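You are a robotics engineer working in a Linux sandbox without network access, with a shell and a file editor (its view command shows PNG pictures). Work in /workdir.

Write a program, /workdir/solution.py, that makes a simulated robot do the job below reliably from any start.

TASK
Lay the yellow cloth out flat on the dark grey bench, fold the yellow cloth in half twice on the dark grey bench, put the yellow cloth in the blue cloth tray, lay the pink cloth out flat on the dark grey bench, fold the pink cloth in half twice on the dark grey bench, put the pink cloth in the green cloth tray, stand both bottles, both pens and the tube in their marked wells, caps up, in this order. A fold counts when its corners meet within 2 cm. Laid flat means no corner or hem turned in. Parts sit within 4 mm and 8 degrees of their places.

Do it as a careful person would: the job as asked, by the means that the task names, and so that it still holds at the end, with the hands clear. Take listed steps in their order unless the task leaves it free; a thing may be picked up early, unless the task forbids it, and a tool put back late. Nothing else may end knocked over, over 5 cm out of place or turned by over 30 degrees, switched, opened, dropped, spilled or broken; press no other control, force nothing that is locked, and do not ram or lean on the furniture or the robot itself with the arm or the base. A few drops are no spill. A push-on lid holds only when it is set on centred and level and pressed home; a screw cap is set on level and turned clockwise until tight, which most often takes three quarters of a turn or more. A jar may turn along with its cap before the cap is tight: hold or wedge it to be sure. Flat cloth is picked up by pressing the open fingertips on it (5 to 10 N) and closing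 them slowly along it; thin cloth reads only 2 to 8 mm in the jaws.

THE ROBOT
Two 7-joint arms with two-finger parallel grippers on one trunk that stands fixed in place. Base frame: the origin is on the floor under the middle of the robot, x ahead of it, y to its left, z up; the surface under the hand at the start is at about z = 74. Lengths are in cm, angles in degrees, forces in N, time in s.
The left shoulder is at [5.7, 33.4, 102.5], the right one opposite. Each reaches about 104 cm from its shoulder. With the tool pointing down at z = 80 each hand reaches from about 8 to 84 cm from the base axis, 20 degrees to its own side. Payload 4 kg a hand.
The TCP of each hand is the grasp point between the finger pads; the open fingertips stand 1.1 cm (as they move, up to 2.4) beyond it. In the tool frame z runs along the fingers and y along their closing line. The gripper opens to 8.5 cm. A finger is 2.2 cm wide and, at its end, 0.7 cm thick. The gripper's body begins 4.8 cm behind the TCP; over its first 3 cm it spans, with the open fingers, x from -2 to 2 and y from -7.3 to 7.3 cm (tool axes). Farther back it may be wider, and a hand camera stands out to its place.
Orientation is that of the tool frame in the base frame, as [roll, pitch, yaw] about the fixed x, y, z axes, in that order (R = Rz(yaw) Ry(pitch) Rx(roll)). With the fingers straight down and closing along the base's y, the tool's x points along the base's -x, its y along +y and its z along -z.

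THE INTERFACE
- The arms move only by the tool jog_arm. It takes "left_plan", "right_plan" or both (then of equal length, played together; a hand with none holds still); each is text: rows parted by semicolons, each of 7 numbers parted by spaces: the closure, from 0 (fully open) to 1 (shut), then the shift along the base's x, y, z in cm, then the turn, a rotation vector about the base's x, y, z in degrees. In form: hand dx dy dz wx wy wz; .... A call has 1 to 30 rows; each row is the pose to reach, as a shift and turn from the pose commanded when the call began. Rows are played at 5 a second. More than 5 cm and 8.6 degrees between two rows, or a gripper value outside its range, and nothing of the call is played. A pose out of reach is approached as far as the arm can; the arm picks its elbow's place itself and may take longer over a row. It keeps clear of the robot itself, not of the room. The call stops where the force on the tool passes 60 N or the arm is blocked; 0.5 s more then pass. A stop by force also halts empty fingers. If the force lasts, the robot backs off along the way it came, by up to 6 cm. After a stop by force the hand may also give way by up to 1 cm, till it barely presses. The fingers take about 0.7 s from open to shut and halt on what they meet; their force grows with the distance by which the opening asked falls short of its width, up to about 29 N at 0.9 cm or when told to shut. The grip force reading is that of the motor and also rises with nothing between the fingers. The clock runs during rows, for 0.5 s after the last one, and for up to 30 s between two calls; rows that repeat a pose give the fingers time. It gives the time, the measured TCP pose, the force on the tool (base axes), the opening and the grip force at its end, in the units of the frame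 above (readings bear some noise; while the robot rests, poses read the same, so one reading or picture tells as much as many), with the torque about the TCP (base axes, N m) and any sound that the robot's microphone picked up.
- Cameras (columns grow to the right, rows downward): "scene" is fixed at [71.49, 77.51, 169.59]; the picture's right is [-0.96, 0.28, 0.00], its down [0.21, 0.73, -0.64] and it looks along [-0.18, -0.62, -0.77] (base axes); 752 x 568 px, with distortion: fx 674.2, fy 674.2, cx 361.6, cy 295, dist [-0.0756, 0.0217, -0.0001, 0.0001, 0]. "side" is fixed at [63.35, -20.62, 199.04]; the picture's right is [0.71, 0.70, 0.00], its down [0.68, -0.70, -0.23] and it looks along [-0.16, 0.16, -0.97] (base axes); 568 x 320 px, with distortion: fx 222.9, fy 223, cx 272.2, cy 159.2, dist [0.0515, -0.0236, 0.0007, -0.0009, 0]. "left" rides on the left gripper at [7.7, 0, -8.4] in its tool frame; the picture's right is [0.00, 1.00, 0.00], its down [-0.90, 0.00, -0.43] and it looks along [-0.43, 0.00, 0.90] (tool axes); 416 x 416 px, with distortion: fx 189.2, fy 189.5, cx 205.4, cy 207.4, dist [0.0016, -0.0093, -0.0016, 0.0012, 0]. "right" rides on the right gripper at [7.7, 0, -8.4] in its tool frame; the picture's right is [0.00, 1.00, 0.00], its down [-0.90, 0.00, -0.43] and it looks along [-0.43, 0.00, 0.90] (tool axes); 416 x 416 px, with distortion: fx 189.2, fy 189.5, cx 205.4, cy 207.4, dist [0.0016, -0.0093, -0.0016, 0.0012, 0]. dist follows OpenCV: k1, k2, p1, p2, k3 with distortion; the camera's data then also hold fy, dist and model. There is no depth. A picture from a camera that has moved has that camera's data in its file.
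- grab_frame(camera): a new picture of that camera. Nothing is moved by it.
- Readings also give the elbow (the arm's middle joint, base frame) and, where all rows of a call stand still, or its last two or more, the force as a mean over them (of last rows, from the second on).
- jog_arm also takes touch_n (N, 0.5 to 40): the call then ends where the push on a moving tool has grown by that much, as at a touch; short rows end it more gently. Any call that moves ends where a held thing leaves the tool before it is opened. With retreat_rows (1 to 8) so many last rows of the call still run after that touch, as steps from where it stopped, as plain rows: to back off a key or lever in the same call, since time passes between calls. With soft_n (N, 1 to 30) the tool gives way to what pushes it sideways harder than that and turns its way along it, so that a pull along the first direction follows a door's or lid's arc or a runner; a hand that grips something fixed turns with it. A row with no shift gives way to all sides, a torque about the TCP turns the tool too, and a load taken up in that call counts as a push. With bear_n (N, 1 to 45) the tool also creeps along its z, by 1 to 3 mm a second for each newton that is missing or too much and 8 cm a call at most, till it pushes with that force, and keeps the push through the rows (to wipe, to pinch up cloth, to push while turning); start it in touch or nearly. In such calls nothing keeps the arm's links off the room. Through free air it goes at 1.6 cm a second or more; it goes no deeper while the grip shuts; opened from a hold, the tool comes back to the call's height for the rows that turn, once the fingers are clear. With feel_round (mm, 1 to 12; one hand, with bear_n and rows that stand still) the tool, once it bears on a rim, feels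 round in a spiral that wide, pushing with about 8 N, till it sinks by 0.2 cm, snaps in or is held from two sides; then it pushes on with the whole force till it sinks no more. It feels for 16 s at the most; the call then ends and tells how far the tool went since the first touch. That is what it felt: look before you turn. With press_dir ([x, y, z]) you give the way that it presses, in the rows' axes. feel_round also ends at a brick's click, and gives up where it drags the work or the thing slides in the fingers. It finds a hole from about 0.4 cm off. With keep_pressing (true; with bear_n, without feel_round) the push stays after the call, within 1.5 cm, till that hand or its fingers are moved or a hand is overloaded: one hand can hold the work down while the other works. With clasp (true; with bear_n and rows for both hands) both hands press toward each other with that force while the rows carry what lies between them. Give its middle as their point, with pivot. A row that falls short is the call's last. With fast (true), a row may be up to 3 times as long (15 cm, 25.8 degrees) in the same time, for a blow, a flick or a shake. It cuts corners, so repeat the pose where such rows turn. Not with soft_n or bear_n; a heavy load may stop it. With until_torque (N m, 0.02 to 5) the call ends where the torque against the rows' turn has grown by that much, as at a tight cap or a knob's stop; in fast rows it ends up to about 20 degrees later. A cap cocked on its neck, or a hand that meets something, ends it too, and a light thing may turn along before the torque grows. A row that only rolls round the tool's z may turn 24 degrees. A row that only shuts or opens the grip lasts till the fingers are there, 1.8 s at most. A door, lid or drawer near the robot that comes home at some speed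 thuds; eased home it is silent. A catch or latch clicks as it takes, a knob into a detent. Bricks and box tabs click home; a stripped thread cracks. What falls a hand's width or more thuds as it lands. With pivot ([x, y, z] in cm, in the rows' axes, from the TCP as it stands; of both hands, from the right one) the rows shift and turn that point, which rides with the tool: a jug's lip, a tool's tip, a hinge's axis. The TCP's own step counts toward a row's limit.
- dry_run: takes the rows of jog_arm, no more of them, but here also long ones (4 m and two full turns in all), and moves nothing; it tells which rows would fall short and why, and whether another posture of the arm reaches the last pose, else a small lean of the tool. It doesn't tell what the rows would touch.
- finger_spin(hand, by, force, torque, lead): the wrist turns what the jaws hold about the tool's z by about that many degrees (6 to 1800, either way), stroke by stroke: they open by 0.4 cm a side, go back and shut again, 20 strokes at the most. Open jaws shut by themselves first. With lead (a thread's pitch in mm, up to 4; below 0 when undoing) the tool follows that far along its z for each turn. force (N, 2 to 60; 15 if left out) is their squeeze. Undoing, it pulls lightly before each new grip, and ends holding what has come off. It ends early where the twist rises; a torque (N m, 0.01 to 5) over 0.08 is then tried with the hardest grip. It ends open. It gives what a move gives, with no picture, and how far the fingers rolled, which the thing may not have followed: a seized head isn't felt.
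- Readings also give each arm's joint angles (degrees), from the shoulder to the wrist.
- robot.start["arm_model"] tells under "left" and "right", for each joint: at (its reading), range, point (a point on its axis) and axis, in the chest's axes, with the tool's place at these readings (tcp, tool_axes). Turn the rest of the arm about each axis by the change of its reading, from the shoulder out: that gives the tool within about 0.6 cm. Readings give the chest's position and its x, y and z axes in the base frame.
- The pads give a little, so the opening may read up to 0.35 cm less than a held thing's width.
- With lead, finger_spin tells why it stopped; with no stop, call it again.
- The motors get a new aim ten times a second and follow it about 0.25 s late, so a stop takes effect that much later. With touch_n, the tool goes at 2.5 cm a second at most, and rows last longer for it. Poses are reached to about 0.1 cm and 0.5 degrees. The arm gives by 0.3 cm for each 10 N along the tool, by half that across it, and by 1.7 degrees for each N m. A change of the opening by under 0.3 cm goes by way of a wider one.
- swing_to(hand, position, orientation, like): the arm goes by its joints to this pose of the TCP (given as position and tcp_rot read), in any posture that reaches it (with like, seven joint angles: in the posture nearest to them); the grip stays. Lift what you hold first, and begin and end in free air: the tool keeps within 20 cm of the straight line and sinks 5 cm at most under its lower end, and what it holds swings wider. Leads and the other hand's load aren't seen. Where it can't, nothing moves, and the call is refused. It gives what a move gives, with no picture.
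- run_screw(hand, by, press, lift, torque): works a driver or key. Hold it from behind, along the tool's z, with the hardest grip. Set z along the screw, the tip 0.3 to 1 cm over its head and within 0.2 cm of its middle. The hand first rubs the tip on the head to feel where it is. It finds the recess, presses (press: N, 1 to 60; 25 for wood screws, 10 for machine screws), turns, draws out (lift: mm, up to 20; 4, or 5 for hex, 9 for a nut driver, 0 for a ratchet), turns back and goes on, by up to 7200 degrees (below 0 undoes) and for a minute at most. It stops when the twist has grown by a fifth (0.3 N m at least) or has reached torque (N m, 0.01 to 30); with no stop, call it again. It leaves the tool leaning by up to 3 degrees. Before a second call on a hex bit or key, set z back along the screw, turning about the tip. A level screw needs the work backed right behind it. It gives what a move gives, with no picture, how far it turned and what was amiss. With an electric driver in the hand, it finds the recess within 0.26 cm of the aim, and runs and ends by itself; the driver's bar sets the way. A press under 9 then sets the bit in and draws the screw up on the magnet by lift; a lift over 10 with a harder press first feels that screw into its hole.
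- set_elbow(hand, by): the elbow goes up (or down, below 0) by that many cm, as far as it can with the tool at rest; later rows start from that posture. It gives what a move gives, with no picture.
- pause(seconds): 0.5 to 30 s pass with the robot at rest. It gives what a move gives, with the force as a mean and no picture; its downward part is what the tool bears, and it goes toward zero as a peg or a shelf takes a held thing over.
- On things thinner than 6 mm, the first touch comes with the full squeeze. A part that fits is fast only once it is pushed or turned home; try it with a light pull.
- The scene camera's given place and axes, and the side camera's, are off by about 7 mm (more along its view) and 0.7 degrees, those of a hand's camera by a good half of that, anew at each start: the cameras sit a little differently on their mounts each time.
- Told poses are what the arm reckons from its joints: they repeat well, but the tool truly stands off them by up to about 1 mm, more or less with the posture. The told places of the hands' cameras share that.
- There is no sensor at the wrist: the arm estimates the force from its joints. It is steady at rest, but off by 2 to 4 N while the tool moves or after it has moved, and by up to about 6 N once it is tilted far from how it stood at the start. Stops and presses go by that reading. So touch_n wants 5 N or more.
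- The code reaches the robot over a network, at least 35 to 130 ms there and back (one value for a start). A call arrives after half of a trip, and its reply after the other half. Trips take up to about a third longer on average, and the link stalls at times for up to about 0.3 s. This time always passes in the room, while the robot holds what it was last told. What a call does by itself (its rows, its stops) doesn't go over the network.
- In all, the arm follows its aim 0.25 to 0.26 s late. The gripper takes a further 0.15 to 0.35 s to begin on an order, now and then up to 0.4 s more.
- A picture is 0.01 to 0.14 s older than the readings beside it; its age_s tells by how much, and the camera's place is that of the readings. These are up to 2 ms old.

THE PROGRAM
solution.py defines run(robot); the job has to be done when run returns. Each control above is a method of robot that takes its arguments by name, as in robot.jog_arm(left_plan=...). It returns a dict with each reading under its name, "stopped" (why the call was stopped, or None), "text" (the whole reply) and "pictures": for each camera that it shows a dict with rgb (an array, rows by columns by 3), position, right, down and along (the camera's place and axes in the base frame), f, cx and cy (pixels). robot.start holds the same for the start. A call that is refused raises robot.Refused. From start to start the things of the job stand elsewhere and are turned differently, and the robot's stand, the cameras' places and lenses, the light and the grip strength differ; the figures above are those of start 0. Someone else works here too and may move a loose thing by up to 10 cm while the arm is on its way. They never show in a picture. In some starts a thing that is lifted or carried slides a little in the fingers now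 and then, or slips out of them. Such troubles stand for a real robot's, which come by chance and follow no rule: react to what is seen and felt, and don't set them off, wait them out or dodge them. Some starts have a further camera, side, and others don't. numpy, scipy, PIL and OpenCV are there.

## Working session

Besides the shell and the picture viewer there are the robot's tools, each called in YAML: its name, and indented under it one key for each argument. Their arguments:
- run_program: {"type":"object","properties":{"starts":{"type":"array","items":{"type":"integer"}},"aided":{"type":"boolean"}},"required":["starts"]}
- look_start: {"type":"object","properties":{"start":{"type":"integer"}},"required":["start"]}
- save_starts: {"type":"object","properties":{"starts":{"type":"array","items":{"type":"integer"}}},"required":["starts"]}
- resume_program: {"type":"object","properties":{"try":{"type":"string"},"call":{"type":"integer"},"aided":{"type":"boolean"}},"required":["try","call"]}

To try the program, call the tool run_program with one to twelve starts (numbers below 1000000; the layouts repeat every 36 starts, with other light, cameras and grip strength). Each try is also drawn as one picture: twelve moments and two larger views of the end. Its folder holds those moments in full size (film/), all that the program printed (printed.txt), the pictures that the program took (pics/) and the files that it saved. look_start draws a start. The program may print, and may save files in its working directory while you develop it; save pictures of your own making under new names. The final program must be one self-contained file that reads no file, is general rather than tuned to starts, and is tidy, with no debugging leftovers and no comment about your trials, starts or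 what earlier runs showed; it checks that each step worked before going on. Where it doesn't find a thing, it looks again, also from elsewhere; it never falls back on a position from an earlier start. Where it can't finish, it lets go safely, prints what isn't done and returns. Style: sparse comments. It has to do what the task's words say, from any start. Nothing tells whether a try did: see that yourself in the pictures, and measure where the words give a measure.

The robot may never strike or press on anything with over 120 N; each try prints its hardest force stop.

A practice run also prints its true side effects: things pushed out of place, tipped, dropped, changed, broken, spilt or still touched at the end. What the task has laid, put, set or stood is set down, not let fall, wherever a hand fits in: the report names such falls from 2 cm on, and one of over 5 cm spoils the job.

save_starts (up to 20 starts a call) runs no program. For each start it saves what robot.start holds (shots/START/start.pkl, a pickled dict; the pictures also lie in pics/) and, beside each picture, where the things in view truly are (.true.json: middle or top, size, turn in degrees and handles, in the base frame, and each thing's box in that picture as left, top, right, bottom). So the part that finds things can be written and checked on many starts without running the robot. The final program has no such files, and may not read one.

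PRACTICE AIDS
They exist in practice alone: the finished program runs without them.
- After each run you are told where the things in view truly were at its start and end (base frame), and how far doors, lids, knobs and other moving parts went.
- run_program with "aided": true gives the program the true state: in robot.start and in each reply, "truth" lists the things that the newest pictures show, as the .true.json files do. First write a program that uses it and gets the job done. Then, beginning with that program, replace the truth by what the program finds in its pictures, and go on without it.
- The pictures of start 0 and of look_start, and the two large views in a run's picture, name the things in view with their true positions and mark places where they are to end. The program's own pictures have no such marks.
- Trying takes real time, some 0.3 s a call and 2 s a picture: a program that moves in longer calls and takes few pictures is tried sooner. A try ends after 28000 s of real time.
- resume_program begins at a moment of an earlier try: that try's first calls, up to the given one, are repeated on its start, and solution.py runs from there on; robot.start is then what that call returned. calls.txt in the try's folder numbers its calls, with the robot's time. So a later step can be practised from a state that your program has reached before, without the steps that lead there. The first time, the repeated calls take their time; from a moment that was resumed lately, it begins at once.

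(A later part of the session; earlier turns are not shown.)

```bash
cd /workdir; ls; wc -l src/*; cat src/10_core.py
```

```text
dev
pics
runs
shots
solution.py
src
src_038
src_039
start0
v
  301 src/10_core.py
  169 src/20_view.py
  144 src/30_shape.py
  612 src/40_cloth.py
  194 src/50_find.py
  283 src/60_kit.py
  207 src/80_job.py
 1910 total
"""Flattens and folds two cloths, lays them in their trays and stands the cleaning kit in its block."""
import itertools
import math
from collections import Counter, namedtuple
from functools import cached_property, partial

import cv2
import numpy as np
from scipy.optimize import least_squares, minimize
from scipy.spatial.transform import Rotation
import time, pickle  #D
T0, LIMIT = time.time(), 72  #D
LOG = open("log.txt", "w", buffering=1)  #D
def log(*a): print(*[np.round(x, 2).tolist() if isinstance(x, (np.ndarray, float)) else x for x in a], file=LOG)  #D

BENCH = 74.0
HANDS = ("left", "right")
SIDE = {"left": 1, "right": -1}
OTHER = {"left": "right", "right": "left"}
SHOULDER = {"left": np.array([5.7, 33.4, 102.5]), "right": np.array([5.7, -33.4, 102.5])}
UPPER_ARM, FOREARM, WRIST = 42.08, 31.45, 30.95
NEAR, REACH = 25.5, 70.5
JAW = 8.5
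UP = np.array([0.0, 0.0, 1.0])


class Trouble(Exception):
    """A step that could not be done."""


def unit(v):
    v = np.asarray(v, float)
    return v / max(np.linalg.norm(v), 1e-9)


def norm(v):
    return float(np.linalg.norm(v))


def heading(angle):
    return np.array([math.cos(math.radians(angle)), math.sin(math.radians(angle))])


def bearing(v):
    return math.degrees(math.atan2(v[1], v[0]))


def across(v):
    return np.array([-v[1], v[0]])


def at(xy, z):
    return np.array([xy[0], xy[1], z], float)


def wrap(angle, near=0.0, period=360.0):
    return (angle - near + period / 2) % period - period / 2 + near


def closure(width):
    return float(np.clip(1 - width / JAW, 0, 1))


# ---------------------------------------------------------------- motion

class Pose(namedtuple("Pose", "p yaw lean grip")):
    """TCP place; yaw 0 has the camera toward the robot; lean is where the fingers point, in degrees from down."""

    @property
    def axes(self):
        tilt = Rotation.from_rotvec([self.lean[1], -self.lean[0], 0], degrees=True)
        return (tilt * Rotation.from_euler("z", self.yaw, degrees=True)).as_matrix() @ np.diag([-1.0, 1.0, -1.0])

    @property
    def wrist(self):
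        return self.p - WRIST * self.axes[:, 2]

    def spheres(self):
        """Rough shape of the hand and wrist: middles and radii."""
        half = JAW * (1 - self.grip) / 2
        finger = [(0.55, half + 0.4, 1.2, 0.75), (-0.55, half + 0.4, 1.2, 0.75), (0, half + 0.7, -0.8, 1.2),
                  (0, half + 1.3, -3.4, 1.6), (0, 2.8 + half * 0.55, -6.8, 2.2)]
        shape = np.array([(x, side * y, z, r) for x, y, z, r in finger for side in (1, -1)] + [
            (0, 0, -6.8, 2.2), (0, 0, -10.5, 4.2), (7.7, 0, -9.7, 2.8), (5, 0, -14, 2), (-4.5, 0, -15, 2.6), (0, 0, -17, 4.8),
            (0, 0, -23, 6.3), (0, 0, -30, 7)])
        return np.column_stack([self.p + shape[:, :3] @ self.axes.T, shape[:, 3]])

    def but(self, **changes):
        return self._replace(**{k: np.array(v, float) if k in ("p", "lean") else v for k, v in changes.items()})

    def shifted(self, by):
        return self.but(p=self.p + by)

    def close_to(self, other):
        return norm(self.p - other.p) < 1 and norm(self.axes - other.axes) < 0.15

    def toward(self, other, part):
        return Pose(*(a + part * (b - a) for a, b in zip(self, other)))


def pose(p, yaw, lean=(0, 0), grip=0.0):
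    return Pose(np.array(p, float), float(yaw), np.array(lean, float), grip)


def pose_from(hand, p, axes, grip):
    z = axes[:, 2]
    lean = unit(z[:2]) * math.degrees(math.acos(np.clip(-z[2], -1, 1)))
    upright = Rotation.from_rotvec([-lean[1], lean[0], 0], degrees=True).apply(axes[:, 0])
    return pose(p, wrap(bearing(-upright), 146 * SIDE[hand]), lean, grip)


def gap(first, second):
    """Least distance between two sets of spheres."""
    if not len(first) or not len(second):
        return math.inf
    return float((np.linalg.norm(first[:, None, :3] - second[:, :3], axis=-1) - first[:, 3:] - second[:, 3]).min())


def arm(hand, q):
    """Spheres along the arm, with the elbow as high as it goes."""
    line = q.wrist - SHOULDER[hand]
    along = unit(line)
    part = min((UPPER_ARM ** 2 - FOREARM ** 2 + line @ line) / (2 * norm(line)), UPPER_ARM)
    elbow = SHOULDER[hand] + part * along + math.sqrt(UPPER_ARM ** 2 - part ** 2) * unit(UP - along[2] * along)
    middles = np.concatenate([np.linspace(SHOULDER[hand], elbow, 11), np.linspace(elbow, q.wrist, 11)[1:]])
    return np.column_stack([middles, np.interp(range(21), [7, 10, 13], [4.5, 7, 4.5])])


def clearances(poses):
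    """The room between the two hands, and between the two arms."""
    return gap(*(poses[h].spheres() for h in HANDS)), gap(*(arm(h, poses[h]) for h in HANDS))


def in_reach(hand, q):
    return NEAR <= norm(q.wrist - SHOULDER[hand]) <= REACH


def reaching(hand, q):
    """The pose, leaned away from the shoulder or toward it as far as its place needs."""
    out = unit((q.p - SHOULDER[hand])[:2]) * (-1 if norm(q.wrist - SHOULDER[hand]) < NEAR else 1)
    for extra in range(0, 60, 2):
        leaned = q.but(lean=q.lean + extra * out)
        if in_reach(hand, leaned):
            break
    return leaned


def overlooking(hand, xy, height, yaw):
    """The hand above a place or, if that is too far, nearer the shoulder and pointing at it."""
    out = unit(xy - SHOULDER[hand][:2])
    for lean in range(0, 60, 2):
        q = pose(at(xy - height * math.tan(math.radians(lean)) * out, BENCH + height), yaw, lean * out)
        if norm(q.wrist - SHOULDER[hand]) <= REACH:
            break
    return q


def resting(hand):
    return pose([38, 36 * SIDE[hand], BENCH + 30], 150 * SIDE[hand])


class Rig:
    """The two arms and their cameras."""

    def __init__(self, robot):
        self.robot = robot
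        self.now = dict(robot.start)
        self.grip = {h: closure(self.width(h)) for h in HANDS}
        self.mount = {h: np.zeros(6) for h in HANDS}
        self.grey = dict.fromkeys(HANDS)
        self.truth = robot.start.get("truth")  #D
        self.calls = 0  #D

    def width(self, hand):
        return self.now[hand + "_gripper_width"]

    def force(self, hand):
        return np.array(self.now[hand + "_force"], float)

    def pose(self, hand):
        axes = Rotation.from_euler("xyz", self.now[hand + "_tcp_rot"], degrees=True).as_matrix()
        return pose_from(hand, self.now[hand + "_position"], axes, self.grip[hand])

    def call(self, control, **arguments):
        t0 = time.time()  #D
        if t0 - T0 > LIMIT * 60: raise self.robot.Refused("time")  #D
        self.calls += 1  #D
        reply = getattr(self.robot, control)(**arguments)
        self.now.update(reply)
        self.truth = reply.get("truth") or self.truth  #D
        if control != "dry_run": log("#%d" % self.calls, control[:4], "%.0fs t=%.1f" % (time.time() - t0, self.now["clock"]), *[" ".join([h[0], *("%.1f" % v for v in self.pose(h).p), "y%.0f" % self.pose(h).yaw, "l%.0f,%.0f" % tuple(self.pose(h).lean), "F%.0f,%.0f,%.0f" % tuple(self.force(h)), "w%.2f/%.0f" % (self.width(h), self.now[h + "_grip_force"])]) for h in HANDS if h + "_plan" in arguments or h == arguments.get("hand")], arguments.get("camera", ""), {k: v for k, v in arguments.items() if k not in ("left_plan", "right_plan", "camera")} or "", (reply.get("stopped") or "")[:200])  #D
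        return reply

    def look(self, hand):
        picture = self.call("grab_frame", camera=hand)["pictures"][hand]
        return View(picture, hand, self.mount[hand], self.grey[hand])

    def plan_text(self, hand, poses):
        start = self.pose(hand)
        turns = Rotation.from_matrix([q.axes @ start.axes.T for q in poses]).as_rotvec(degrees=True)
        return "; ".join(" ".join("%.3f" % v for v in (q.grip, *(q.p - start.p), *turn)) for q, turn in zip(poses, turns))

    def play(self, rows, **options):
        """Runs each hand's poses as rows; tells why they were stopped, if they were."""
        for first in range(0, max(map(len, rows.values())), 30):
            part = {h: poses[first:first + 30] for h, poses in rows.items()}
            plans = {h + "_plan": self.plan_text(h, poses) for h, poses in part.items()}
            self.grip.update({h: poses[-1].grip for h, poses in part.items()})
            reply = self.call("jog_arm", **plans, **options)
            if reply["stopped"]:
                return reply["stopped"]
            if "out of reach" in reply["text"]: log("SHORT", [l[:200] for l in reply["text"].split("\n") if "out of reach" in l], [(self.now[h + "_joint angles"], self.now[h + "_elbow"]) for h in part])  #D
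            if "out of reach" in reply["text"] and not all(self.pose(h).close_to(poses[-1]) for h, poses in part.items()):
                return "a pose is out of reach"
        return None

    def rows_for(self, ways, step, turn_step=7.8):
        ways = {h: w if isinstance(w, list) else [w] for h, w in ways.items()}
        rows = {h: [] for h in ways}
        last = {h: self.pose(h) for h in ways}
        for i in range(max(map(len, ways.values()))):
            goal = {h: w[min(i, len(w) - 1)] for h, w in ways.items()}
            count = 1
            for h, q in goal.items():
                turn = abs(q.yaw - last[h].yaw) + 0.3 * norm(q.lean - last[h].lean), norm(q.lean - last[h].lean)
                count = max(count, math.ceil(norm(q.p - last[h].p) / step), math.ceil(math.hypot(*turn) / turn_step))
            for h, q in goal.items():
                rows[h] += [last[h].toward(q, (j + 1) / count) for j in range(count)]
            last = goal
        return rows

    def can_follow(self, hand, way):
        rows = self.rows_for({hand: way}, 40, 40)[hand]
        try:
            reply = self.call("dry_run", **{hand + "_plan": self.plan_text(hand, rows)})
        except self.robot.Refused as refusal:
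            log("dry refused", str(refusal)[:150])  #D
            return False
        if any("fall short" in key for key in reply): log("dry", len(rows), reply["text"][:170])  #D
        return not any("fall short" in key for key in reply)

    def move(self, ways, step=4.5, hold=0, **options):
        """Takes each hand through its waypoints, the hands in step with each other."""
        return self.play({h: r + r[-1:] * hold for h, r in self.rows_for(ways, step).items()}, **options)

    def withdraw(self, ways, step=2.5):
        """A move away from what was held, taken up again where it ends because that has left the fingers."""
        rows = self.rows_for(ways, step)
        hand = next(iter(rows))
        for _ in range(3):
            if not self.play(rows):
                return
            done = int(np.argmin([norm(q.p - self.pose(hand).p) for q in rows[hand]]))
            rows = {h: poses[done:] for h, poses in rows.items()}

    def settle(self, hand):
        """Swings the arm into the posture with the elbow up and the wrist in the middle of its range."""
        here = self.pose(hand)
        if here.p[2] < BENCH + 25:
            self.move({hand: reaching(hand, here.but(p=at(here.p, BENCH + 28)))})
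        q = pose([42, 26 * SIDE[hand], BENCH + 32], 90 * SIDE[hand])
        orientation = Rotation.from_matrix(q.axes).as_euler("xyz", degrees=True)
        self.call("swing_to", hand=hand, position=q.p.tolist(), orientation=orientation.tolist(), like=[-20, 22, -45, 88, 15, 80, 56])

    def travel(self, goals):
        """Goes through free air, round the other hand if it is in the way."""
        for h in goals:
            if abs(self.now[h + "_joint angles"][6] + SIDE[h] * self.pose(h).yaw - 146) > 150:
                self.settle(h)
        here = {h: self.pose(h) for h in HANDS}

        def route(spread, rise):
            ways = {}
            for h, goal in goals.items():
                top = max(here[h].p[2], goal.p[2], BENCH + rise) if rise else BENCH + 17
                wide = [q.but(p=at(q.p[:2] + spread * unit((q.p - other.p)[:2]), max(q.p[2], top)))
                        for q, other in ((here[h], here[OTHER[h]]), (goal, goals.get(OTHER[h], here[OTHER[h]])))]
                ways[h] = [reaching(h, q) for q in wide] + [goal] if spread else [goal]
            return ways

        def clearance(ways):
            rows = self.rows_for(ways, 4.5)
            count = len(next(iter(rows.values())))
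            return min(min(clearances({h: rows[h][i] if h in rows else here[h] for h in HANDS})) for i in range(count))

        routes = [route(spread, rise) for spread, rise in ((0, 0), (4, 0), (9, 0), (4, 17), (9, 17), (15, 17), (15, 30))]
        ways = next((r for r in routes if clearance(r) > 0.5), None) or max(routes, key=clearance)
        for retry in ((7, 0), None, (12, 20), None):
            stopped = self.move(ways)
            if not stopped:
                return
            for h in () if retry else HANDS:
                self.settle(h)
            here = {h: self.pose(h) for h in HANDS}
            ways = route(*retry or (5, 0))
        raise Trouble(f"an arm could not get to its place: {stopped}")

    def thing(self, name):  #D
        tr = self.truth.get("things", self.truth) if isinstance(self.truth, dict) else self.truth  #D
        return next((t for t in tr or [] if t["name"] == name and "centre" in t), None)  #D
```

```bash
cd /workdir; cat src/80_job.py
```

```text
# ---------------------------------------------------------------- the job

TRAYS = {"yellow": "blue", "pink": "green"}
ROUNDS = 60
ROUNDS = 30  #D


def survey(rig):
    """Pictures of the whole bench from both hands."""
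    views = []
    for x, y, yaw, lean in ((42, 14, 60, 0), (57, 22, 160, 20), (44, 36, 235, 0)):
        rig.travel({h: reaching(h, pose([x, y * SIDE[h], BENCH + 32], yaw * SIDE[h], (lean, 0))) for h in HANDS})
        views += [rig.look(h) for h in HANDS]
    return views


def free_place(item, others, edge, box):
    """The nearest place for the thing's foot beyond the edge and clear of the others, within a box known to be bench."""
    best = math.inf, None
    for xy in itertools.product(*(np.arange(low + 2, high - 2, 1.5) for low, high in zip(*box))):
        moved = item._replace(foot=item.foot + at(xy - item.middle[:2], 0))
        spheres = moved.spheres()
        if spheres[:, 1].min() > edge + 1 and spheres[:, 1].max() < box[1][1]:
            cost = 0.1 * norm(moved.foot - item.foot) + max(0, 5 - gap(spheres, others)) ** 2 + 0.2 * max(0, 34 - xy[0], xy[0] - 66)
            best = min(best, (cost, moved.foot), key=lambda place: place[0])
    return best[1]


class Job:
    def __init__(self, rig):
        self.rig = rig
        self.kit, self.cloths = Kit(rig), Cloths(rig)
        self.trays, self.heaps = {}, {}
        self.to_fold, self.surveys = list(TRAYS), 0

    def prepare(self):
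        rig = self.rig
        views = [View(rig.robot.start["pictures"][h], h, rig.mount[h]) for h in HANDS if h in rig.robot.start["pictures"]]
        views += survey(rig)
        for h in HANDS:
            own = [v for v in views if v.hand == h]
            rig.mount[h], rig.grey[h] = calibrate(own), np.median([v.grey for v in own], axis=0)
        pickle.dump([(v.hand, v.picture) for v in views], open("views.pkl", "wb"))  #D
        self.arrange(views)

    def arrange(self, views):
        """Finds everything and frees a part of the bench beside the trays."""
        cloths = self.cloths
        self.surveys += 1
        for colour in TRAYS.values():
            tray = find_tray(views, colour)
            self.trays[colour] = self.look_at_tray(colour, np.array([52.0, -34.0]))[0] if tray is None else tray
        rims = np.concatenate(list(self.trays.values()))
        cloths.near_edge = cloths.near_edge or rims[:, 0].min() - 3.5
        cloths.centre = np.array([max(46, cloths.near_edge + 21), rims[:, 1].max() + 17.5])
        log("zone", cloths.centre, cloths.near_edge)  #D
        self.heaps = {colour: find_patch(views, colour, BENCH + 1) or cloths.observe(colour, level=BENCH + 1) for colour in self.to_fold}
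        self.kit.locate_all(views)
        self.clear_kit()
        self.note_obstacles()
        for colour in self.to_fold[1:]:
            self.park(colour)
            self.note_obstacles(self.heaps[colour])

    def look_at_tray(self, colour, around):
        for shift in [(0, 0), (10, 0), (-10, 0), (0, -12), (20, -8), (-18, 8)]:
            self.rig.travel({"right": overlooking("right", around + shift - [4, 0], 27, -180)})
            view = self.rig.look("right")
            tray = find_tray([view], colour)
            if tray is not None:
                return tray, view
        raise Trouble(f"the {colour} tray was not found")

    def note_obstacles(self, parked=None):
        """The kit, the trays' rims, the row of boxes beyond the trays and a cloth that waits its turn."""
        rims = np.concatenate([np.linspace(tray, np.roll(tray, 1, 0), 14).reshape(-1, 2) for tray in self.trays.values()])
        boxes = [(x, self.trays["green"][:, 1].max() - 1, BENCH + 3, 3) for x in self.cloths.near_edge + np.arange(59, 75, 3)]
        cloth = [(*xy, BENCH + 1.5, 1) for xy in parked.rim[::8]] if parked else []
        self.cloths.rims = rims
        self.cloths.obstacles = np.concatenate([self.kit.obstacles(), [(*xy, BENCH + 1.7, 0.8) for xy in rims], boxes + cloth])

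    def clear_kit(self):
        """Moves the bottles and pens that are in the cloths' way farther left."""
        kit = self.kit
        cloth = np.array([(*xy, BENCH + 2, 0.5) for heap in self.heaps.values() for xy in heap.rim[::6]])
        known = np.concatenate([kit.obstacles()[:, :2], cloth[:, :2], *self.trays.values()])
        for kind in sorted(KIT, key=lambda kind: not kit.items[kind].standing):
            item = kit.items[kind]
            edge = self.cloths.centre[1] + 21.5
            if item.spheres()[:, 1].min() < edge:
                foot = free_place(item, np.concatenate([kit.obstacles(but=kind), cloth]), edge, (known.min(0), known.max(0)))
                log("ASIDE", kind.name, item.foot, foot)  #D
                if foot is not None:
                    kit.move_aside(kind, foot)

    def park(self, colour):
        """Takes a cloth to the far side of the bench, out of the other's way."""
        cloths, centre = self.cloths, self.cloths.centre
        room = min([8, *(y - centre[1] - 9 for x, y in self.heaps[self.to_fold[0]].rim if x > centre[0] + 22)])
        around = self.heaps[colour].middle
        for attempt in range(6):
            self.heaps[colour] = patch = cloths.observe(colour, around, BENCH + 1)
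            log("PARK", patch.rim[:, 0].min() - centre[0])  #D
            if patch.rim[:, 0].min() > centre[0] + 23.5 - max(0, attempt - 1):
                return
            around = centre + [33, -4]
            places = cloths.inner_places(patch)
            cloths.trail("left" if centre[1] > -4 else "right", patch, places, centre + [33, max(room, -4)], centre + [33, -8])
        raise Trouble(f"the {colour} cloth could not be moved aside")

    def see(self, colour, around, level):
        """The cloth's outline; if something has been moved into the free space, that is cleared first."""
        patch = self.cloths.observe(colour, around, level)
        if self.surveys < 4 and self.cloths.crowded(patch):
            self.arrange(survey(self.rig))
            patch = self.cloths.observe(colour, patch.middle, level)
        return patch

    def stow(self, patch):
        """Puts the folded cloth in its tray; tells whether it lies there, still folded."""
        colour = TRAYS[patch.colour]
        self.trays[colour] = self.look_at_tray(colour, self.trays[colour].mean(0))[0]
        self.note_obstacles()
        if not self.cloths.put_in(patch, self.trays[colour]):
            self.cloths.fetch(patch)
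            return False
        self.trays[colour], view = self.look_at_tray(colour, self.trays[colour].mean(0))
        seen = find_patch([view], patch.colour, BENCH + 1.2)
        if seen: self.cloths.report(seen, patch.colour)  #D
        if not seen:
            return False
        margin = min(cv2.pointPolygonTest(self.trays[colour].astype(np.float32), tuple(xy), True) for xy in seen.rim)
        log("STOWED", self.trays[colour].mean(0), seen.middle, "margin", margin)  #D
        return margin > 0.2 and seen.spans(HALF, HALF, 1.6, 1.2, 2.0)

    def flatten_or_fold(self, patch, tries):
        """The next move for a cloth that is not folded: a corner is turned out, it is laid anew or, if flat, folded."""
        cloths = self.cloths
        ease = 0.05 * np.clip(tries["nearly flat"] - 2, 0, 6)
        flat, nearly = (patch.spans(CLOTH, CLOTH, 1.0 + more, 0.7 + more, 3.3) for more in (ease, 0.5))
        tries["nearly flat"] += nearly
        ear = (flat or nearly and patch.partings[1] > 0.95) and cloths.find_ear(patch)
        if ear:
            tries["corners"] += 1
            if tries["corners"] % 3 == 0:
                cloths.smooth(patch, flip=ear.size > 1.1)
            elif not cloths.turn_out(ear):
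                cloths.smooth(patch, flip=True)
        elif flat:
            tries["corners"] = tries["second folds"] = 0
            cloths.fold(patch, True, 46)
        else:
            cloths.smooth(patch)

    def put_away(self, colour):
        """Flat, folded twice and in its tray; begins anew where a step leaves the cloth untidy."""
        cloths, around, tries = self.cloths, self.heaps[colour].middle, Counter()
        cloths.led, cloths.best, cloths.folds = np.zeros(2), 0, 0
        for _ in range(ROUNDS):
            patch, around = self.see(colour, around, BENCH + (0.2, 0.4, 0.8)[cloths.folds]), None
            try:
                if not cloths.folds:
                    self.flatten_or_fold(patch, tries)
                elif cloths.folds == 2 and patch.spans(HALF, HALF, 1.0, 0.6, 1.1):
                    if self.stow(patch):
                        return self.to_fold.remove(colour)
                    around = patch.middle
                elif cloths.folds == 1 and tries["second folds"] < 3 and patch.spans(CLOTH, HALF, 1.2, 0.9, 2.0):
                    tries["second folds"] += 1
                    cloths.fold(patch, False, self.trays[TRAYS[colour]][:, 0].mean())
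                else:
                    tries["nearly flat"] = 0
                    cloths.fetch(patch)
            except Trouble as trouble:
                print(f"Trying again: {trouble}.")
                cloths.free_hands()
        raise Trouble(f"the {colour} cloth would not lie flat and fold neatly into its tray")

    def stand(self, kind):
        self.rig.travel({"right": resting("right")})
        self.kit.stand(kind)

    def clear_hands(self):
        if self.kit.taken:
            self.kit.set_down(*self.kit.taken)
        self.cloths.free_hands()
        self.rig.travel({h: resting(h) for h in HANDS})


def run(robot):
    job = Job(Rig(robot))
    steps = [("freeing the bench", job.prepare)]
    steps += [(f"the {colour} cloth", partial(job.put_away, colour)) for colour in TRAYS]
    steps += [(f"the {kind.name}", partial(job.stand, kind)) for kind in KIT]
    try:
        while steps:
            steps[0][1]()
            log("DONE", steps[0][0])  #D
            steps.pop(0)
    except (Trouble, robot.Refused) as trouble:
        print(f"Stopped: {trouble}. Not done: {', '.join(name for name, _ in steps)}.")
    try:
        job.clear_hands()
    except (Trouble, robot.Refused) as trouble:
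        print(f"The hands could not be cleared: {trouble}.")
```

```bash
cd /workdir; sed -n 1,330p src/40_cloth.py
```

```text
# ---------------------------------------------------------------- cloth handling

# Openings of the jaws: for an exact ridge in flat cloth, and for any grip.
NARROW, PINCH = 4.5, 6.0
YAWS = (-12, 258)
HIGH = BENCH + 13
SMOOTH = 0.13
FROM_HEM, FROM_SIDE = 3.9, 1.8
EAR, LEAST_EAR = 1.39, 0.85
BOTH_LAYERS = 0.28
PRESS = {"bear_n": 8, "press_dir": [0, 0, -1]}
# The fingertips' way (along, above the bench) as they lay down two hanging halves, whose hems must brush the bench first.
LANDING = [(-25, 15), (-25, 13.1), (-13.5, 10.6), (-8.5, 6), (-4.5, 1.4), (-3, 0.8), (0, 0.8)]
Spot = namedtuple("Spot", "xy closings flat span", defaults=[PINCH])
Ear = namedtuple("Ear", "corner out size")


def tip_length(width):
    return float(np.interp(width, [0, 3.2, 5, 6, JAW], [2.57, 2.5, 2.25, 2.05, 1.2]))


def touching(xy, yaw, lean, width, level=BENCH):
    """The pose whose fingertips just touch the level at xy."""
    angle = math.radians(norm(lean))
    tip = tip_length(width)
    z = level + tip * math.cos(angle) + 1.1 * math.sin(angle)
    return pose(at(xy - tip * math.sin(angle) * unit(lean), z), yaw, lean, closure(width))


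def by_tip(q, xy, height):
    """The pose, shifted so that the middle between its fingertips is at this height over xy."""
    return q.but(p=at(xy, BENCH + height) - tip_length(JAW * (1 - q.grip)) * q.axes[:, 2])


def slanted(xy, height, way, lean, width):
    """The right hand pointing against the way, with the edge of its lower fingertip at this height over xy."""
    q = pose(np.zeros(3), wrap(bearing(way) - 90, -180, 180), -lean * way, closure(width))
    side, angle = width / 2 + 0.7, math.radians(lean)
    return by_tip(q, xy - side * math.cos(angle) * way, height + side * math.sin(angle))


def yaw_range(hand):
    return sorted(SIDE[hand] * y for y in YAWS)


def yaws_for(hand, closing):
    low, high = yaw_range(hand)
    return np.arange(low + (bearing(closing) - 90 - low) % 180, high, 180)


def turned(poses, angle, middle=None):
    """The hands turned as one about their middle, and moved to another."""
    own = np.mean([q.p for q in poses.values()], axis=0)
    spin = Rotation.from_euler("z", angle, degrees=True).as_matrix()
    return {h: q.but(p=(own if middle is None else middle) + spin @ ((q.p - own) * [1, 1, 0]), lean=spin[:2, :2] @ q.lean,
                     yaw=float(np.clip(q.yaw + angle, *yaw_range(h)))) for h, q in poses.items()}


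def line_of(poses):
    return (poses["left"].p - poses["right"].p)[:2]


class Cloths:
    """Flattening and folding in the free part of the bench beside the trays."""

    def __init__(self, rig):
        self.rig = rig
        self.centre, self.near_edge, self.rims = None, None, None
        self.obstacles = np.zeros((0, 4))
        self.random = np.random.default_rng(0)
        self.led, self.best, self.stale = np.zeros(2), 0, 0
        self.doubted, self.folds = np.zeros(2), 0

    def observe(self, colour, around=None, level=BENCH + 0.2):
        around = self.centre if around is None else around
        self.colour = colour  #D
        patch = None
        for attempt, shift in enumerate([(0, 0), (0, 0), (20, 0), (0, 20), (0, -24), (22, -24)]):
            middle = patch.middle if patch else around + shift
            yaws = {h: 180 * SIDE[h] if attempt else self.rig.pose(h).yaw for h in HANDS}
            self.rig.travel({h: overlooking(h, middle + [0, 12.5 * SIDE[h]], 33, yaws[h]) for h in HANDS})
            patch = find_patch([self.rig.look(h) for h in HANDS], colour, level)
            if patch: self.report(patch, colour)  #D
            if patch and (patch.whole or attempt >= 2):
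                return patch
        raise Trouble(f"the {colour} cloth was not found")

    def report(self, patch, colour):  #D
        t = self.rig.thing(colour + " cloth")  #D
        c = np.array(t["own_corners"]) if t else np.zeros((4, 3))  #D
        log("SEEN", colour, "area %.0f" % patch.area, "notch", patch.partings[1], np.round(patch.sides, 1), "dent", patch.dent, "whole" if patch.whole else "CUT", "FLAT" if patch.spans(CLOTH, CLOTH, 1.0, 0.7, 3.3) else "", "TRUE", t and t["lies_open"], t and t["top_z"], np.round(np.linalg.norm(c - np.roll(c, -1, 0), axis=1), 1), "at", c.tolist())  #D
        pickle.dump((self.rig.calls, colour, patch.rim, c), open("seen.pkl", "ab"))  #D

    def crowded(self, patch):
        """Whether something other than this cloth shows in the free space."""
        places = MAP_CORNER + CELL * np.moveaxis(np.indices(MAP_SHAPE), 0, -1)
        free = (np.abs(places - self.centre - [0, 1.5]) < [18, 17]).all(-1) & (cv2.dilate(patch.mask, np.ones((21, 21))) == 0)
        for colour in COLOURS.keys() - {patch.colour}:
            shade = blend(patch.views, [v.shade(colour) for v in patch.views], BENCH + 1)[0]
            if (free & (shade > 0.3)).sum() * CELL ** 2 > 4:
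                log("CROWDED", colour, places[free & (shade > 0.3)].mean(0), (free & (shade > 0.3)).sum() * CELL ** 2)  #D
                return True
        return False

    def find_ear(self, patch):
        """Looks at each corner from outside, where a tip that stands up shows too; gives the one that lacks most."""
        ears = []
        sides = np.argsort(patch.quad[:, 1]).reshape(2, 2)
        for pair in zip(*(sorted(side, key=lambda k: patch.quad[k, 0]) for side in sides[::-1])):
            goals = {}
            for h, k in zip(HANDS, pair):
                q = pose(np.zeros(3), 90 * SIDE[h], (0, -25 * SIDE[h]))
                eye = at(patch.quad[k] + 10 * unit(patch.quad[k] - patch.middle), BENCH + 23)
                goals[h] = reaching(h, q.but(p=eye - q.axes @ CAMERA))
            self.rig.travel(goals)
            for h, k in zip(HANDS, pair):
                hems = [unit(patch.quad[j % 4] - patch.quad[k]) for j in (k - 1, k + 1)]
                seen = find_patch([self.rig.look(h)], patch.colour, BENCH + 0.1)
                notches = [*filter(None, (p.notch(patch.quad[k], hems) for p in (seen, patch) if p)), (patch.quad[k], 0)]
                corner, size = notches[0][0], max(size for _, size in notches)
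                ears.append(Ear(corner, -unit(hems[0] + hems[1]), size))
                t = self.rig.thing(patch.colour + " cloth"); c = np.array(t["own_corners"]) if t else np.zeros((4, 3)); j = np.linalg.norm(c[:, :2] - corner, axis=1).argmin()  #D
                log("CORNER", j, corner, "size", size, "true in", float((corner - c[j, :2]) @ ears[-1].out), "side", float((corner - c[j, :2]) @ across(ears[-1].out)), "z", c[j, 2] - 74.1)  #D
        worst = max(ears, key=lambda ear: ear.size)
        return worst if worst.size > LEAST_EAR else None

    # ---- choosing grips

    def grip_options(self, hand, spot):
        """Ways to put the open fingertips on a spot, with what each costs."""
        options = []
        leans = range(-32, 33, 8) if spot.flat else range(-48, 49, 8)
        for rank, closing in enumerate(spot.closings):
            for yaw, lean in itertools.product(yaws_for(hand, closing), leans):
                q = touching(spot.xy, yaw, lean * across(closing), spot.span)
                if in_reach(hand, q) and in_reach(hand, q.shifted([0, 0, 5])) and gap(q.spheres(), self.obstacles) > 0.7:
                    off = abs(yaw - 146 * SIDE[hand])
                    options.append((0.4 * rank + abs(lean) / 14 + (lean / 30) ** 2 + off / 110 + max(0, off - 100) / 20, q))
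        return sorted(options, key=lambda option: option[0])[:24]

    def pair_plan(self, spots, goal):
        """The cheapest poses for both hands that stay clear of each other, also while their line turns to the goal."""
        turn = wrap(goal - bearing(spots["left"].xy - spots["right"].xy))
        if abs(turn) > 95:
            return math.inf, None

        def moments(plan):
            yield from (turned(plan, part * turn) for part in (0, 0.5, 1))
            yield from ({**plan, h: plan[h].shifted([0, 0, up])} for h in HANDS if not spots[h].flat for up in (5, 11))

        options = [[(cost + abs(q.yaw + turn - np.clip(q.yaw + turn, *yaw_range(h))) / 20, q)
                    for cost, q in self.grip_options(h, spots[h])] for h in HANDS]
        pairs = [(a + b, {"left": p, "right": q}) for (a, p), (b, q) in itertools.product(*options)]
        least, best = math.inf, None
        for cost, plan in sorted(pairs, key=lambda pair: pair[0]):
            if cost < least and min(clearances(plan)) > 0.7:
                hands, arms = np.min([clearances(moment) for moment in moments(plan)], axis=0)
                cost += max(0, 2 - hands) + 0.5 * max(0, 6 - arms)
                if min(hands, arms) > 0.7 and cost < least:
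                    least, best = cost, plan
        return least + abs(turn) / 90, best

    def best_pair(self, candidates):
        """Poses and spots for the cheapest of (cost, spot, spot) that the hands can do."""
        least, best = math.inf, (None, None)
        for cost, a, b in sorted(candidates, key=lambda c: c[0])[:16]:
            for spots in ({"left": a, "right": b}, {"left": b, "right": a}):
                if cost + 0.5 < least:
                    effort, plan = self.pair_plan(spots, 90)
                    if cost + effort / 2 < least:
                        least, best = cost + effort / 2, (plan, spots)
        return best

    @staticmethod
    def fold_spot(patch, xy):
        over = bearing(patch.over_creases(xy))
        return Spot(xy, [heading(over + a) for a in (0, 30, -30, 60, -60, 90)], False)

    @staticmethod
    def hem_spot(patch, xy, inward):
        """A spot for a flat pinch across a hem, if the cloth is smooth there and both fingers are on it."""
        xy = xy + FROM_HEM * inward
        if patch.roughness(xy) < SMOOTH and patch.sample(patch.depth, [xy + 3.3 * inward, xy - 2.8 * inward]).min() > 0.3:
            return Spot(xy, [inward], True, NARROW)
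        return None

    def corner_spot(self, patch, corner, side):
        along = corner.edges[side]
        inward = across(along) * np.sign(across(along) @ corner.edges[1 - side])
        return self.hem_spot(patch, corner.xy + FROM_SIDE * along, inward)

    def hem_grips(self, patch):
        """Pairs of spots at both ends of a whole hem."""
        for a, b in itertools.permutations(patch.corners, 2):
            along = unit(b.xy - a.xy)
            length = norm(b.xy - a.xy)
            if CLOTH - 2.3 < length < CLOTH + 1.5 and a.edges[0] @ along > 0.88 and b.edges[1] @ along < -0.88:
                spots = self.corner_spot(patch, a, 0), self.corner_spot(patch, b, 1)
                if all(spots):
                    yield abs(length - CLOTH) - 3 + 15 * sum(patch.roughness(s.xy) for s in spots), *spots

    def corner_grips(self, patch):
        """Pairs of a spot at a free corner and one far along its hem."""
        for corner, side in itertools.product(patch.corners, (0, 1)):
            turn = np.sign(across(corner.edges[side]) @ corner.edges[1 - side])
            first = self.corner_spot(patch, corner, side)
            points = patch.walk(corner.index, 1 - 2 * side)
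            apart = np.linalg.norm(points - corner.xy, axis=1)
            for distance in np.arange(min(25.5, apart.max() - 0.5), 13, -1.5) if first else ():
                xy = points[np.argmax(apart > distance)]
                inward = turn * across(unit(xy - corner.xy))
                cost = 0.25 * (26 - distance) + 15 * patch.roughness(first.xy) + self.random.uniform(0, 0.5)
                second = distance < corner.runs[side] - 1 and self.hem_spot(patch, xy, inward)
                if second:
                    yield cost + 15 * patch.roughness(second.xy), first, second
                elif patch.sample(patch.depth, xy + 3 * inward) > 1.2:
                    yield cost + 1.9 + 0.4 * max(0, distance - corner.runs[side]), first, self.fold_spot(patch, xy + 3 * inward)

    def heap_grips(self, patch):
        """Pairs of spots on the folds, far apart and to one side of the cloth."""
        ring = MAP_CORNER + CELL * outline(patch.depth > min(2.8, 0.7 * patch.depth.max()))
        spots = [self.fold_spot(patch, xy) for xy in ring[::10]]
        for a, b in itertools.combinations(spots, 2):
            apart = norm(a.xy - b.xy)
            aside = abs((patch.middle - a.xy) @ across(unit(b.xy - a.xy)))
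            if apart > 11.5:
                yield 0.25 * max(0, 20 - apart) - 0.25 * aside + self.random.uniform(0, 1), a, b

    def choose(self, patch):
        """Hems come first; the edge that was held last may be turned under; another line and chance help out of a rut."""
        def weighed(candidates):
            for cost, a, b in candidates:
                ahead = unit((a.xy + b.xy) / 2 - patch.middle) @ self.led
                again = abs(unit(a.xy - b.xy)[1]) * min(self.stale, 2)
                yield cost + max(ahead, 0) + again + self.random.uniform(0, 0.8 * self.stale), a, b

        plan, spots = self.best_pair(weighed([*self.hem_grips(patch), *self.corner_grips(patch)]))
        return (plan, spots) if plan else self.best_pair(weighed(self.heap_grips(patch)))

    def rim_beside(self, x):
        """How far the trays come toward the free space near x."""
        distance = np.abs(self.rims[:, 0] - x)
        return self.rims[distance < distance.min() + 9, 1].max()

    def runway(self, poses, first, goal_x):
        """The clear stretch on which the hands can lean most as they lay a fold down: their ways, its direction, the lean."""
        tips = {h: (q.p + tip_length(0) * q.axes[:, 2])[:2] for h, q in poses.items()}
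        offsets = {h: (tips[h] - tips[OTHER[h]]) / 2 for h in HANDS}
        if first:
            choices = [(np.array([x + 8 * sign, self.centre[1] + 1]), np.array([sign, 0.0])) for x in range(36, 60, 2) for sign in (1, -1)]
        else:
            choices = [(np.array([x, self.rim_beside(x) + 13]), np.array([0.0, -1.0])) for x in range(34, 64, 2)]
        best = math.inf, None
        for (end, way), lean in itertools.product(choices, (28, 21, 14, 7, 0)):
            cost = (28 - lean) / 7 + abs(end[0] - 7 * way[0] - goal_x) / 12
            swept = np.array([(*(end + d * way + part * offsets["left"]), BENCH + 1, 0.5) for d in range(-26, 3, 2)
                              for part in np.linspace(-1, 1, 13) * (1 + 2 / norm(offsets["left"]))])
            cost += 10 * max(0, 0.5 - gap(swept, self.obstacles)) + 3 * max(0, self.near_edge + 1 - swept[:, 0].min())
            if cost < best[0]:
                ways = {h: [by_tip(q.but(lean=q.lean - lean * way, grip=1.0), end + offsets[h] + d * way, z) for d, z in LANDING]
                        for h, q in poses.items()}
                cost += max(0, 3 - min(clearances({h: ways[h][i] for h in HANDS})[1] for i in (0, -1)))
                if cost < best[0] and all(in_reach(h, q) and gap(q.spheres(), self.obstacles) > 0.5 for h in HANDS for q in ways[h]):
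                    best = cost, (ways, way, lean)
                    self.chosen = cost, end, way, lean  #D
        if not best[1]:
            raise Trouble("there is no room for a fold")
        log("RUNWAY", *self.chosen)  #D
        return best[1]

    # ---- moves

    def holds(self, hand):
        return self.rig.grip[hand] > 0.9 and self.rig.width(hand) > 0.09

    def hover(self, plan):
        self.rig.travel({h: reaching(h, q.but(p=at(q.p, HIGH))) for h, q in plan.items()})

    def tighten(self, hands):
        weak = [h for h in hands if self.holds(h) and self.rig.now[h + "_grip_force"] < 14]
        if weak:
            self.rig.play({h: [self.rig.pose(h).but(grip=g) for g in (0.948, 1.0, 1.0)] for h in weak})

    def shut(self, hands, rows, **options):
        rig = self.rig
        rig.play({h: [rig.pose(h).but(grip=g) for g in (*np.linspace(rig.grip[h], 0.985, rows + 1)[1:], 0.948, 1.0)] for h in hands}, **options)
        self.tighten(hands)

    def press(self, hands):
        self.rig.play({h: [self.rig.pose(h)] * 6 for h in hands}, **PRESS)

    def pinch(self, plan, doubled=False):
        """Presses the open fingertips on flat cloth and draws them shut; two layers are let free before the last of it."""
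        rig = self.rig
        rig.move({h: [q.shifted([0, 0, 4]), q.shifted([0, 0, 0.8])] for h, q in plan.items()})
        self.press(plan)
        if doubled:
            rig.play({h: [rig.pose(h).but(grip=closure(w)) for w in (*np.linspace(NARROW, 1.3, 9)[1:], 1.3)] for h in plan}, **PRESS)
            rig.play({h: [rig.pose(h).shifted([0, 0, 0.4])] * 2 for h in plan})
            self.shut(plan, 3)
        else:
            self.shut(plan, 8, **PRESS)

    def pluck(self, plan, heights):
        """Takes only the topmost folds, so that no pile is crushed; goes deeper while the fingers stay empty."""
        rig = self.rig
        for height in heights:
            rig.move({h: [rig.pose(h).but(grip=q.grip), q.shifted([0, 0, 6]), q.shifted([0, 0, height])] for h, q in plan.items()})
            self.shut(plan, 4)
            rig.move({h: rig.pose(h).shifted([0, 0, 3.5]) for h in plan}, step=2)
            plan = {h: q for h, q in plan.items() if not self.holds(h)}
            if not plan:
                return
        rig.play({h: [rig.pose(h).but(grip=q.grip)] * 2 for h, q in plan.items()})
        self.pinch(plan)

    def take(self, patch, plan, spots, doubled=False):
        """Grips the spots; tells whether each hand got hold of cloth."""
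        rig = self.rig
        flat = {h: q for h, q in plan.items() if spots[h].flat}
        if flat:
            self.pinch(flat, doubled)
            missed = {h: q.but(grip=min(q.grip, closure(NARROW + 0.7))) for h, q in flat.items() if not self.holds(h)}
            if missed and not doubled:
                rig.move({h: [rig.pose(h).shifted([0, 0, 2.5]), q.shifted([0, 0, 3])] for h, q in missed.items()}, hold=2)
                self.pinch(missed)
        if len(flat) < len(plan) and all(self.holds(h) for h in flat):
            self.pluck({h: q for h, q in plan.items() if h not in flat}, (3.0, 1.9, 0.9)[patch.area > 290:])
```

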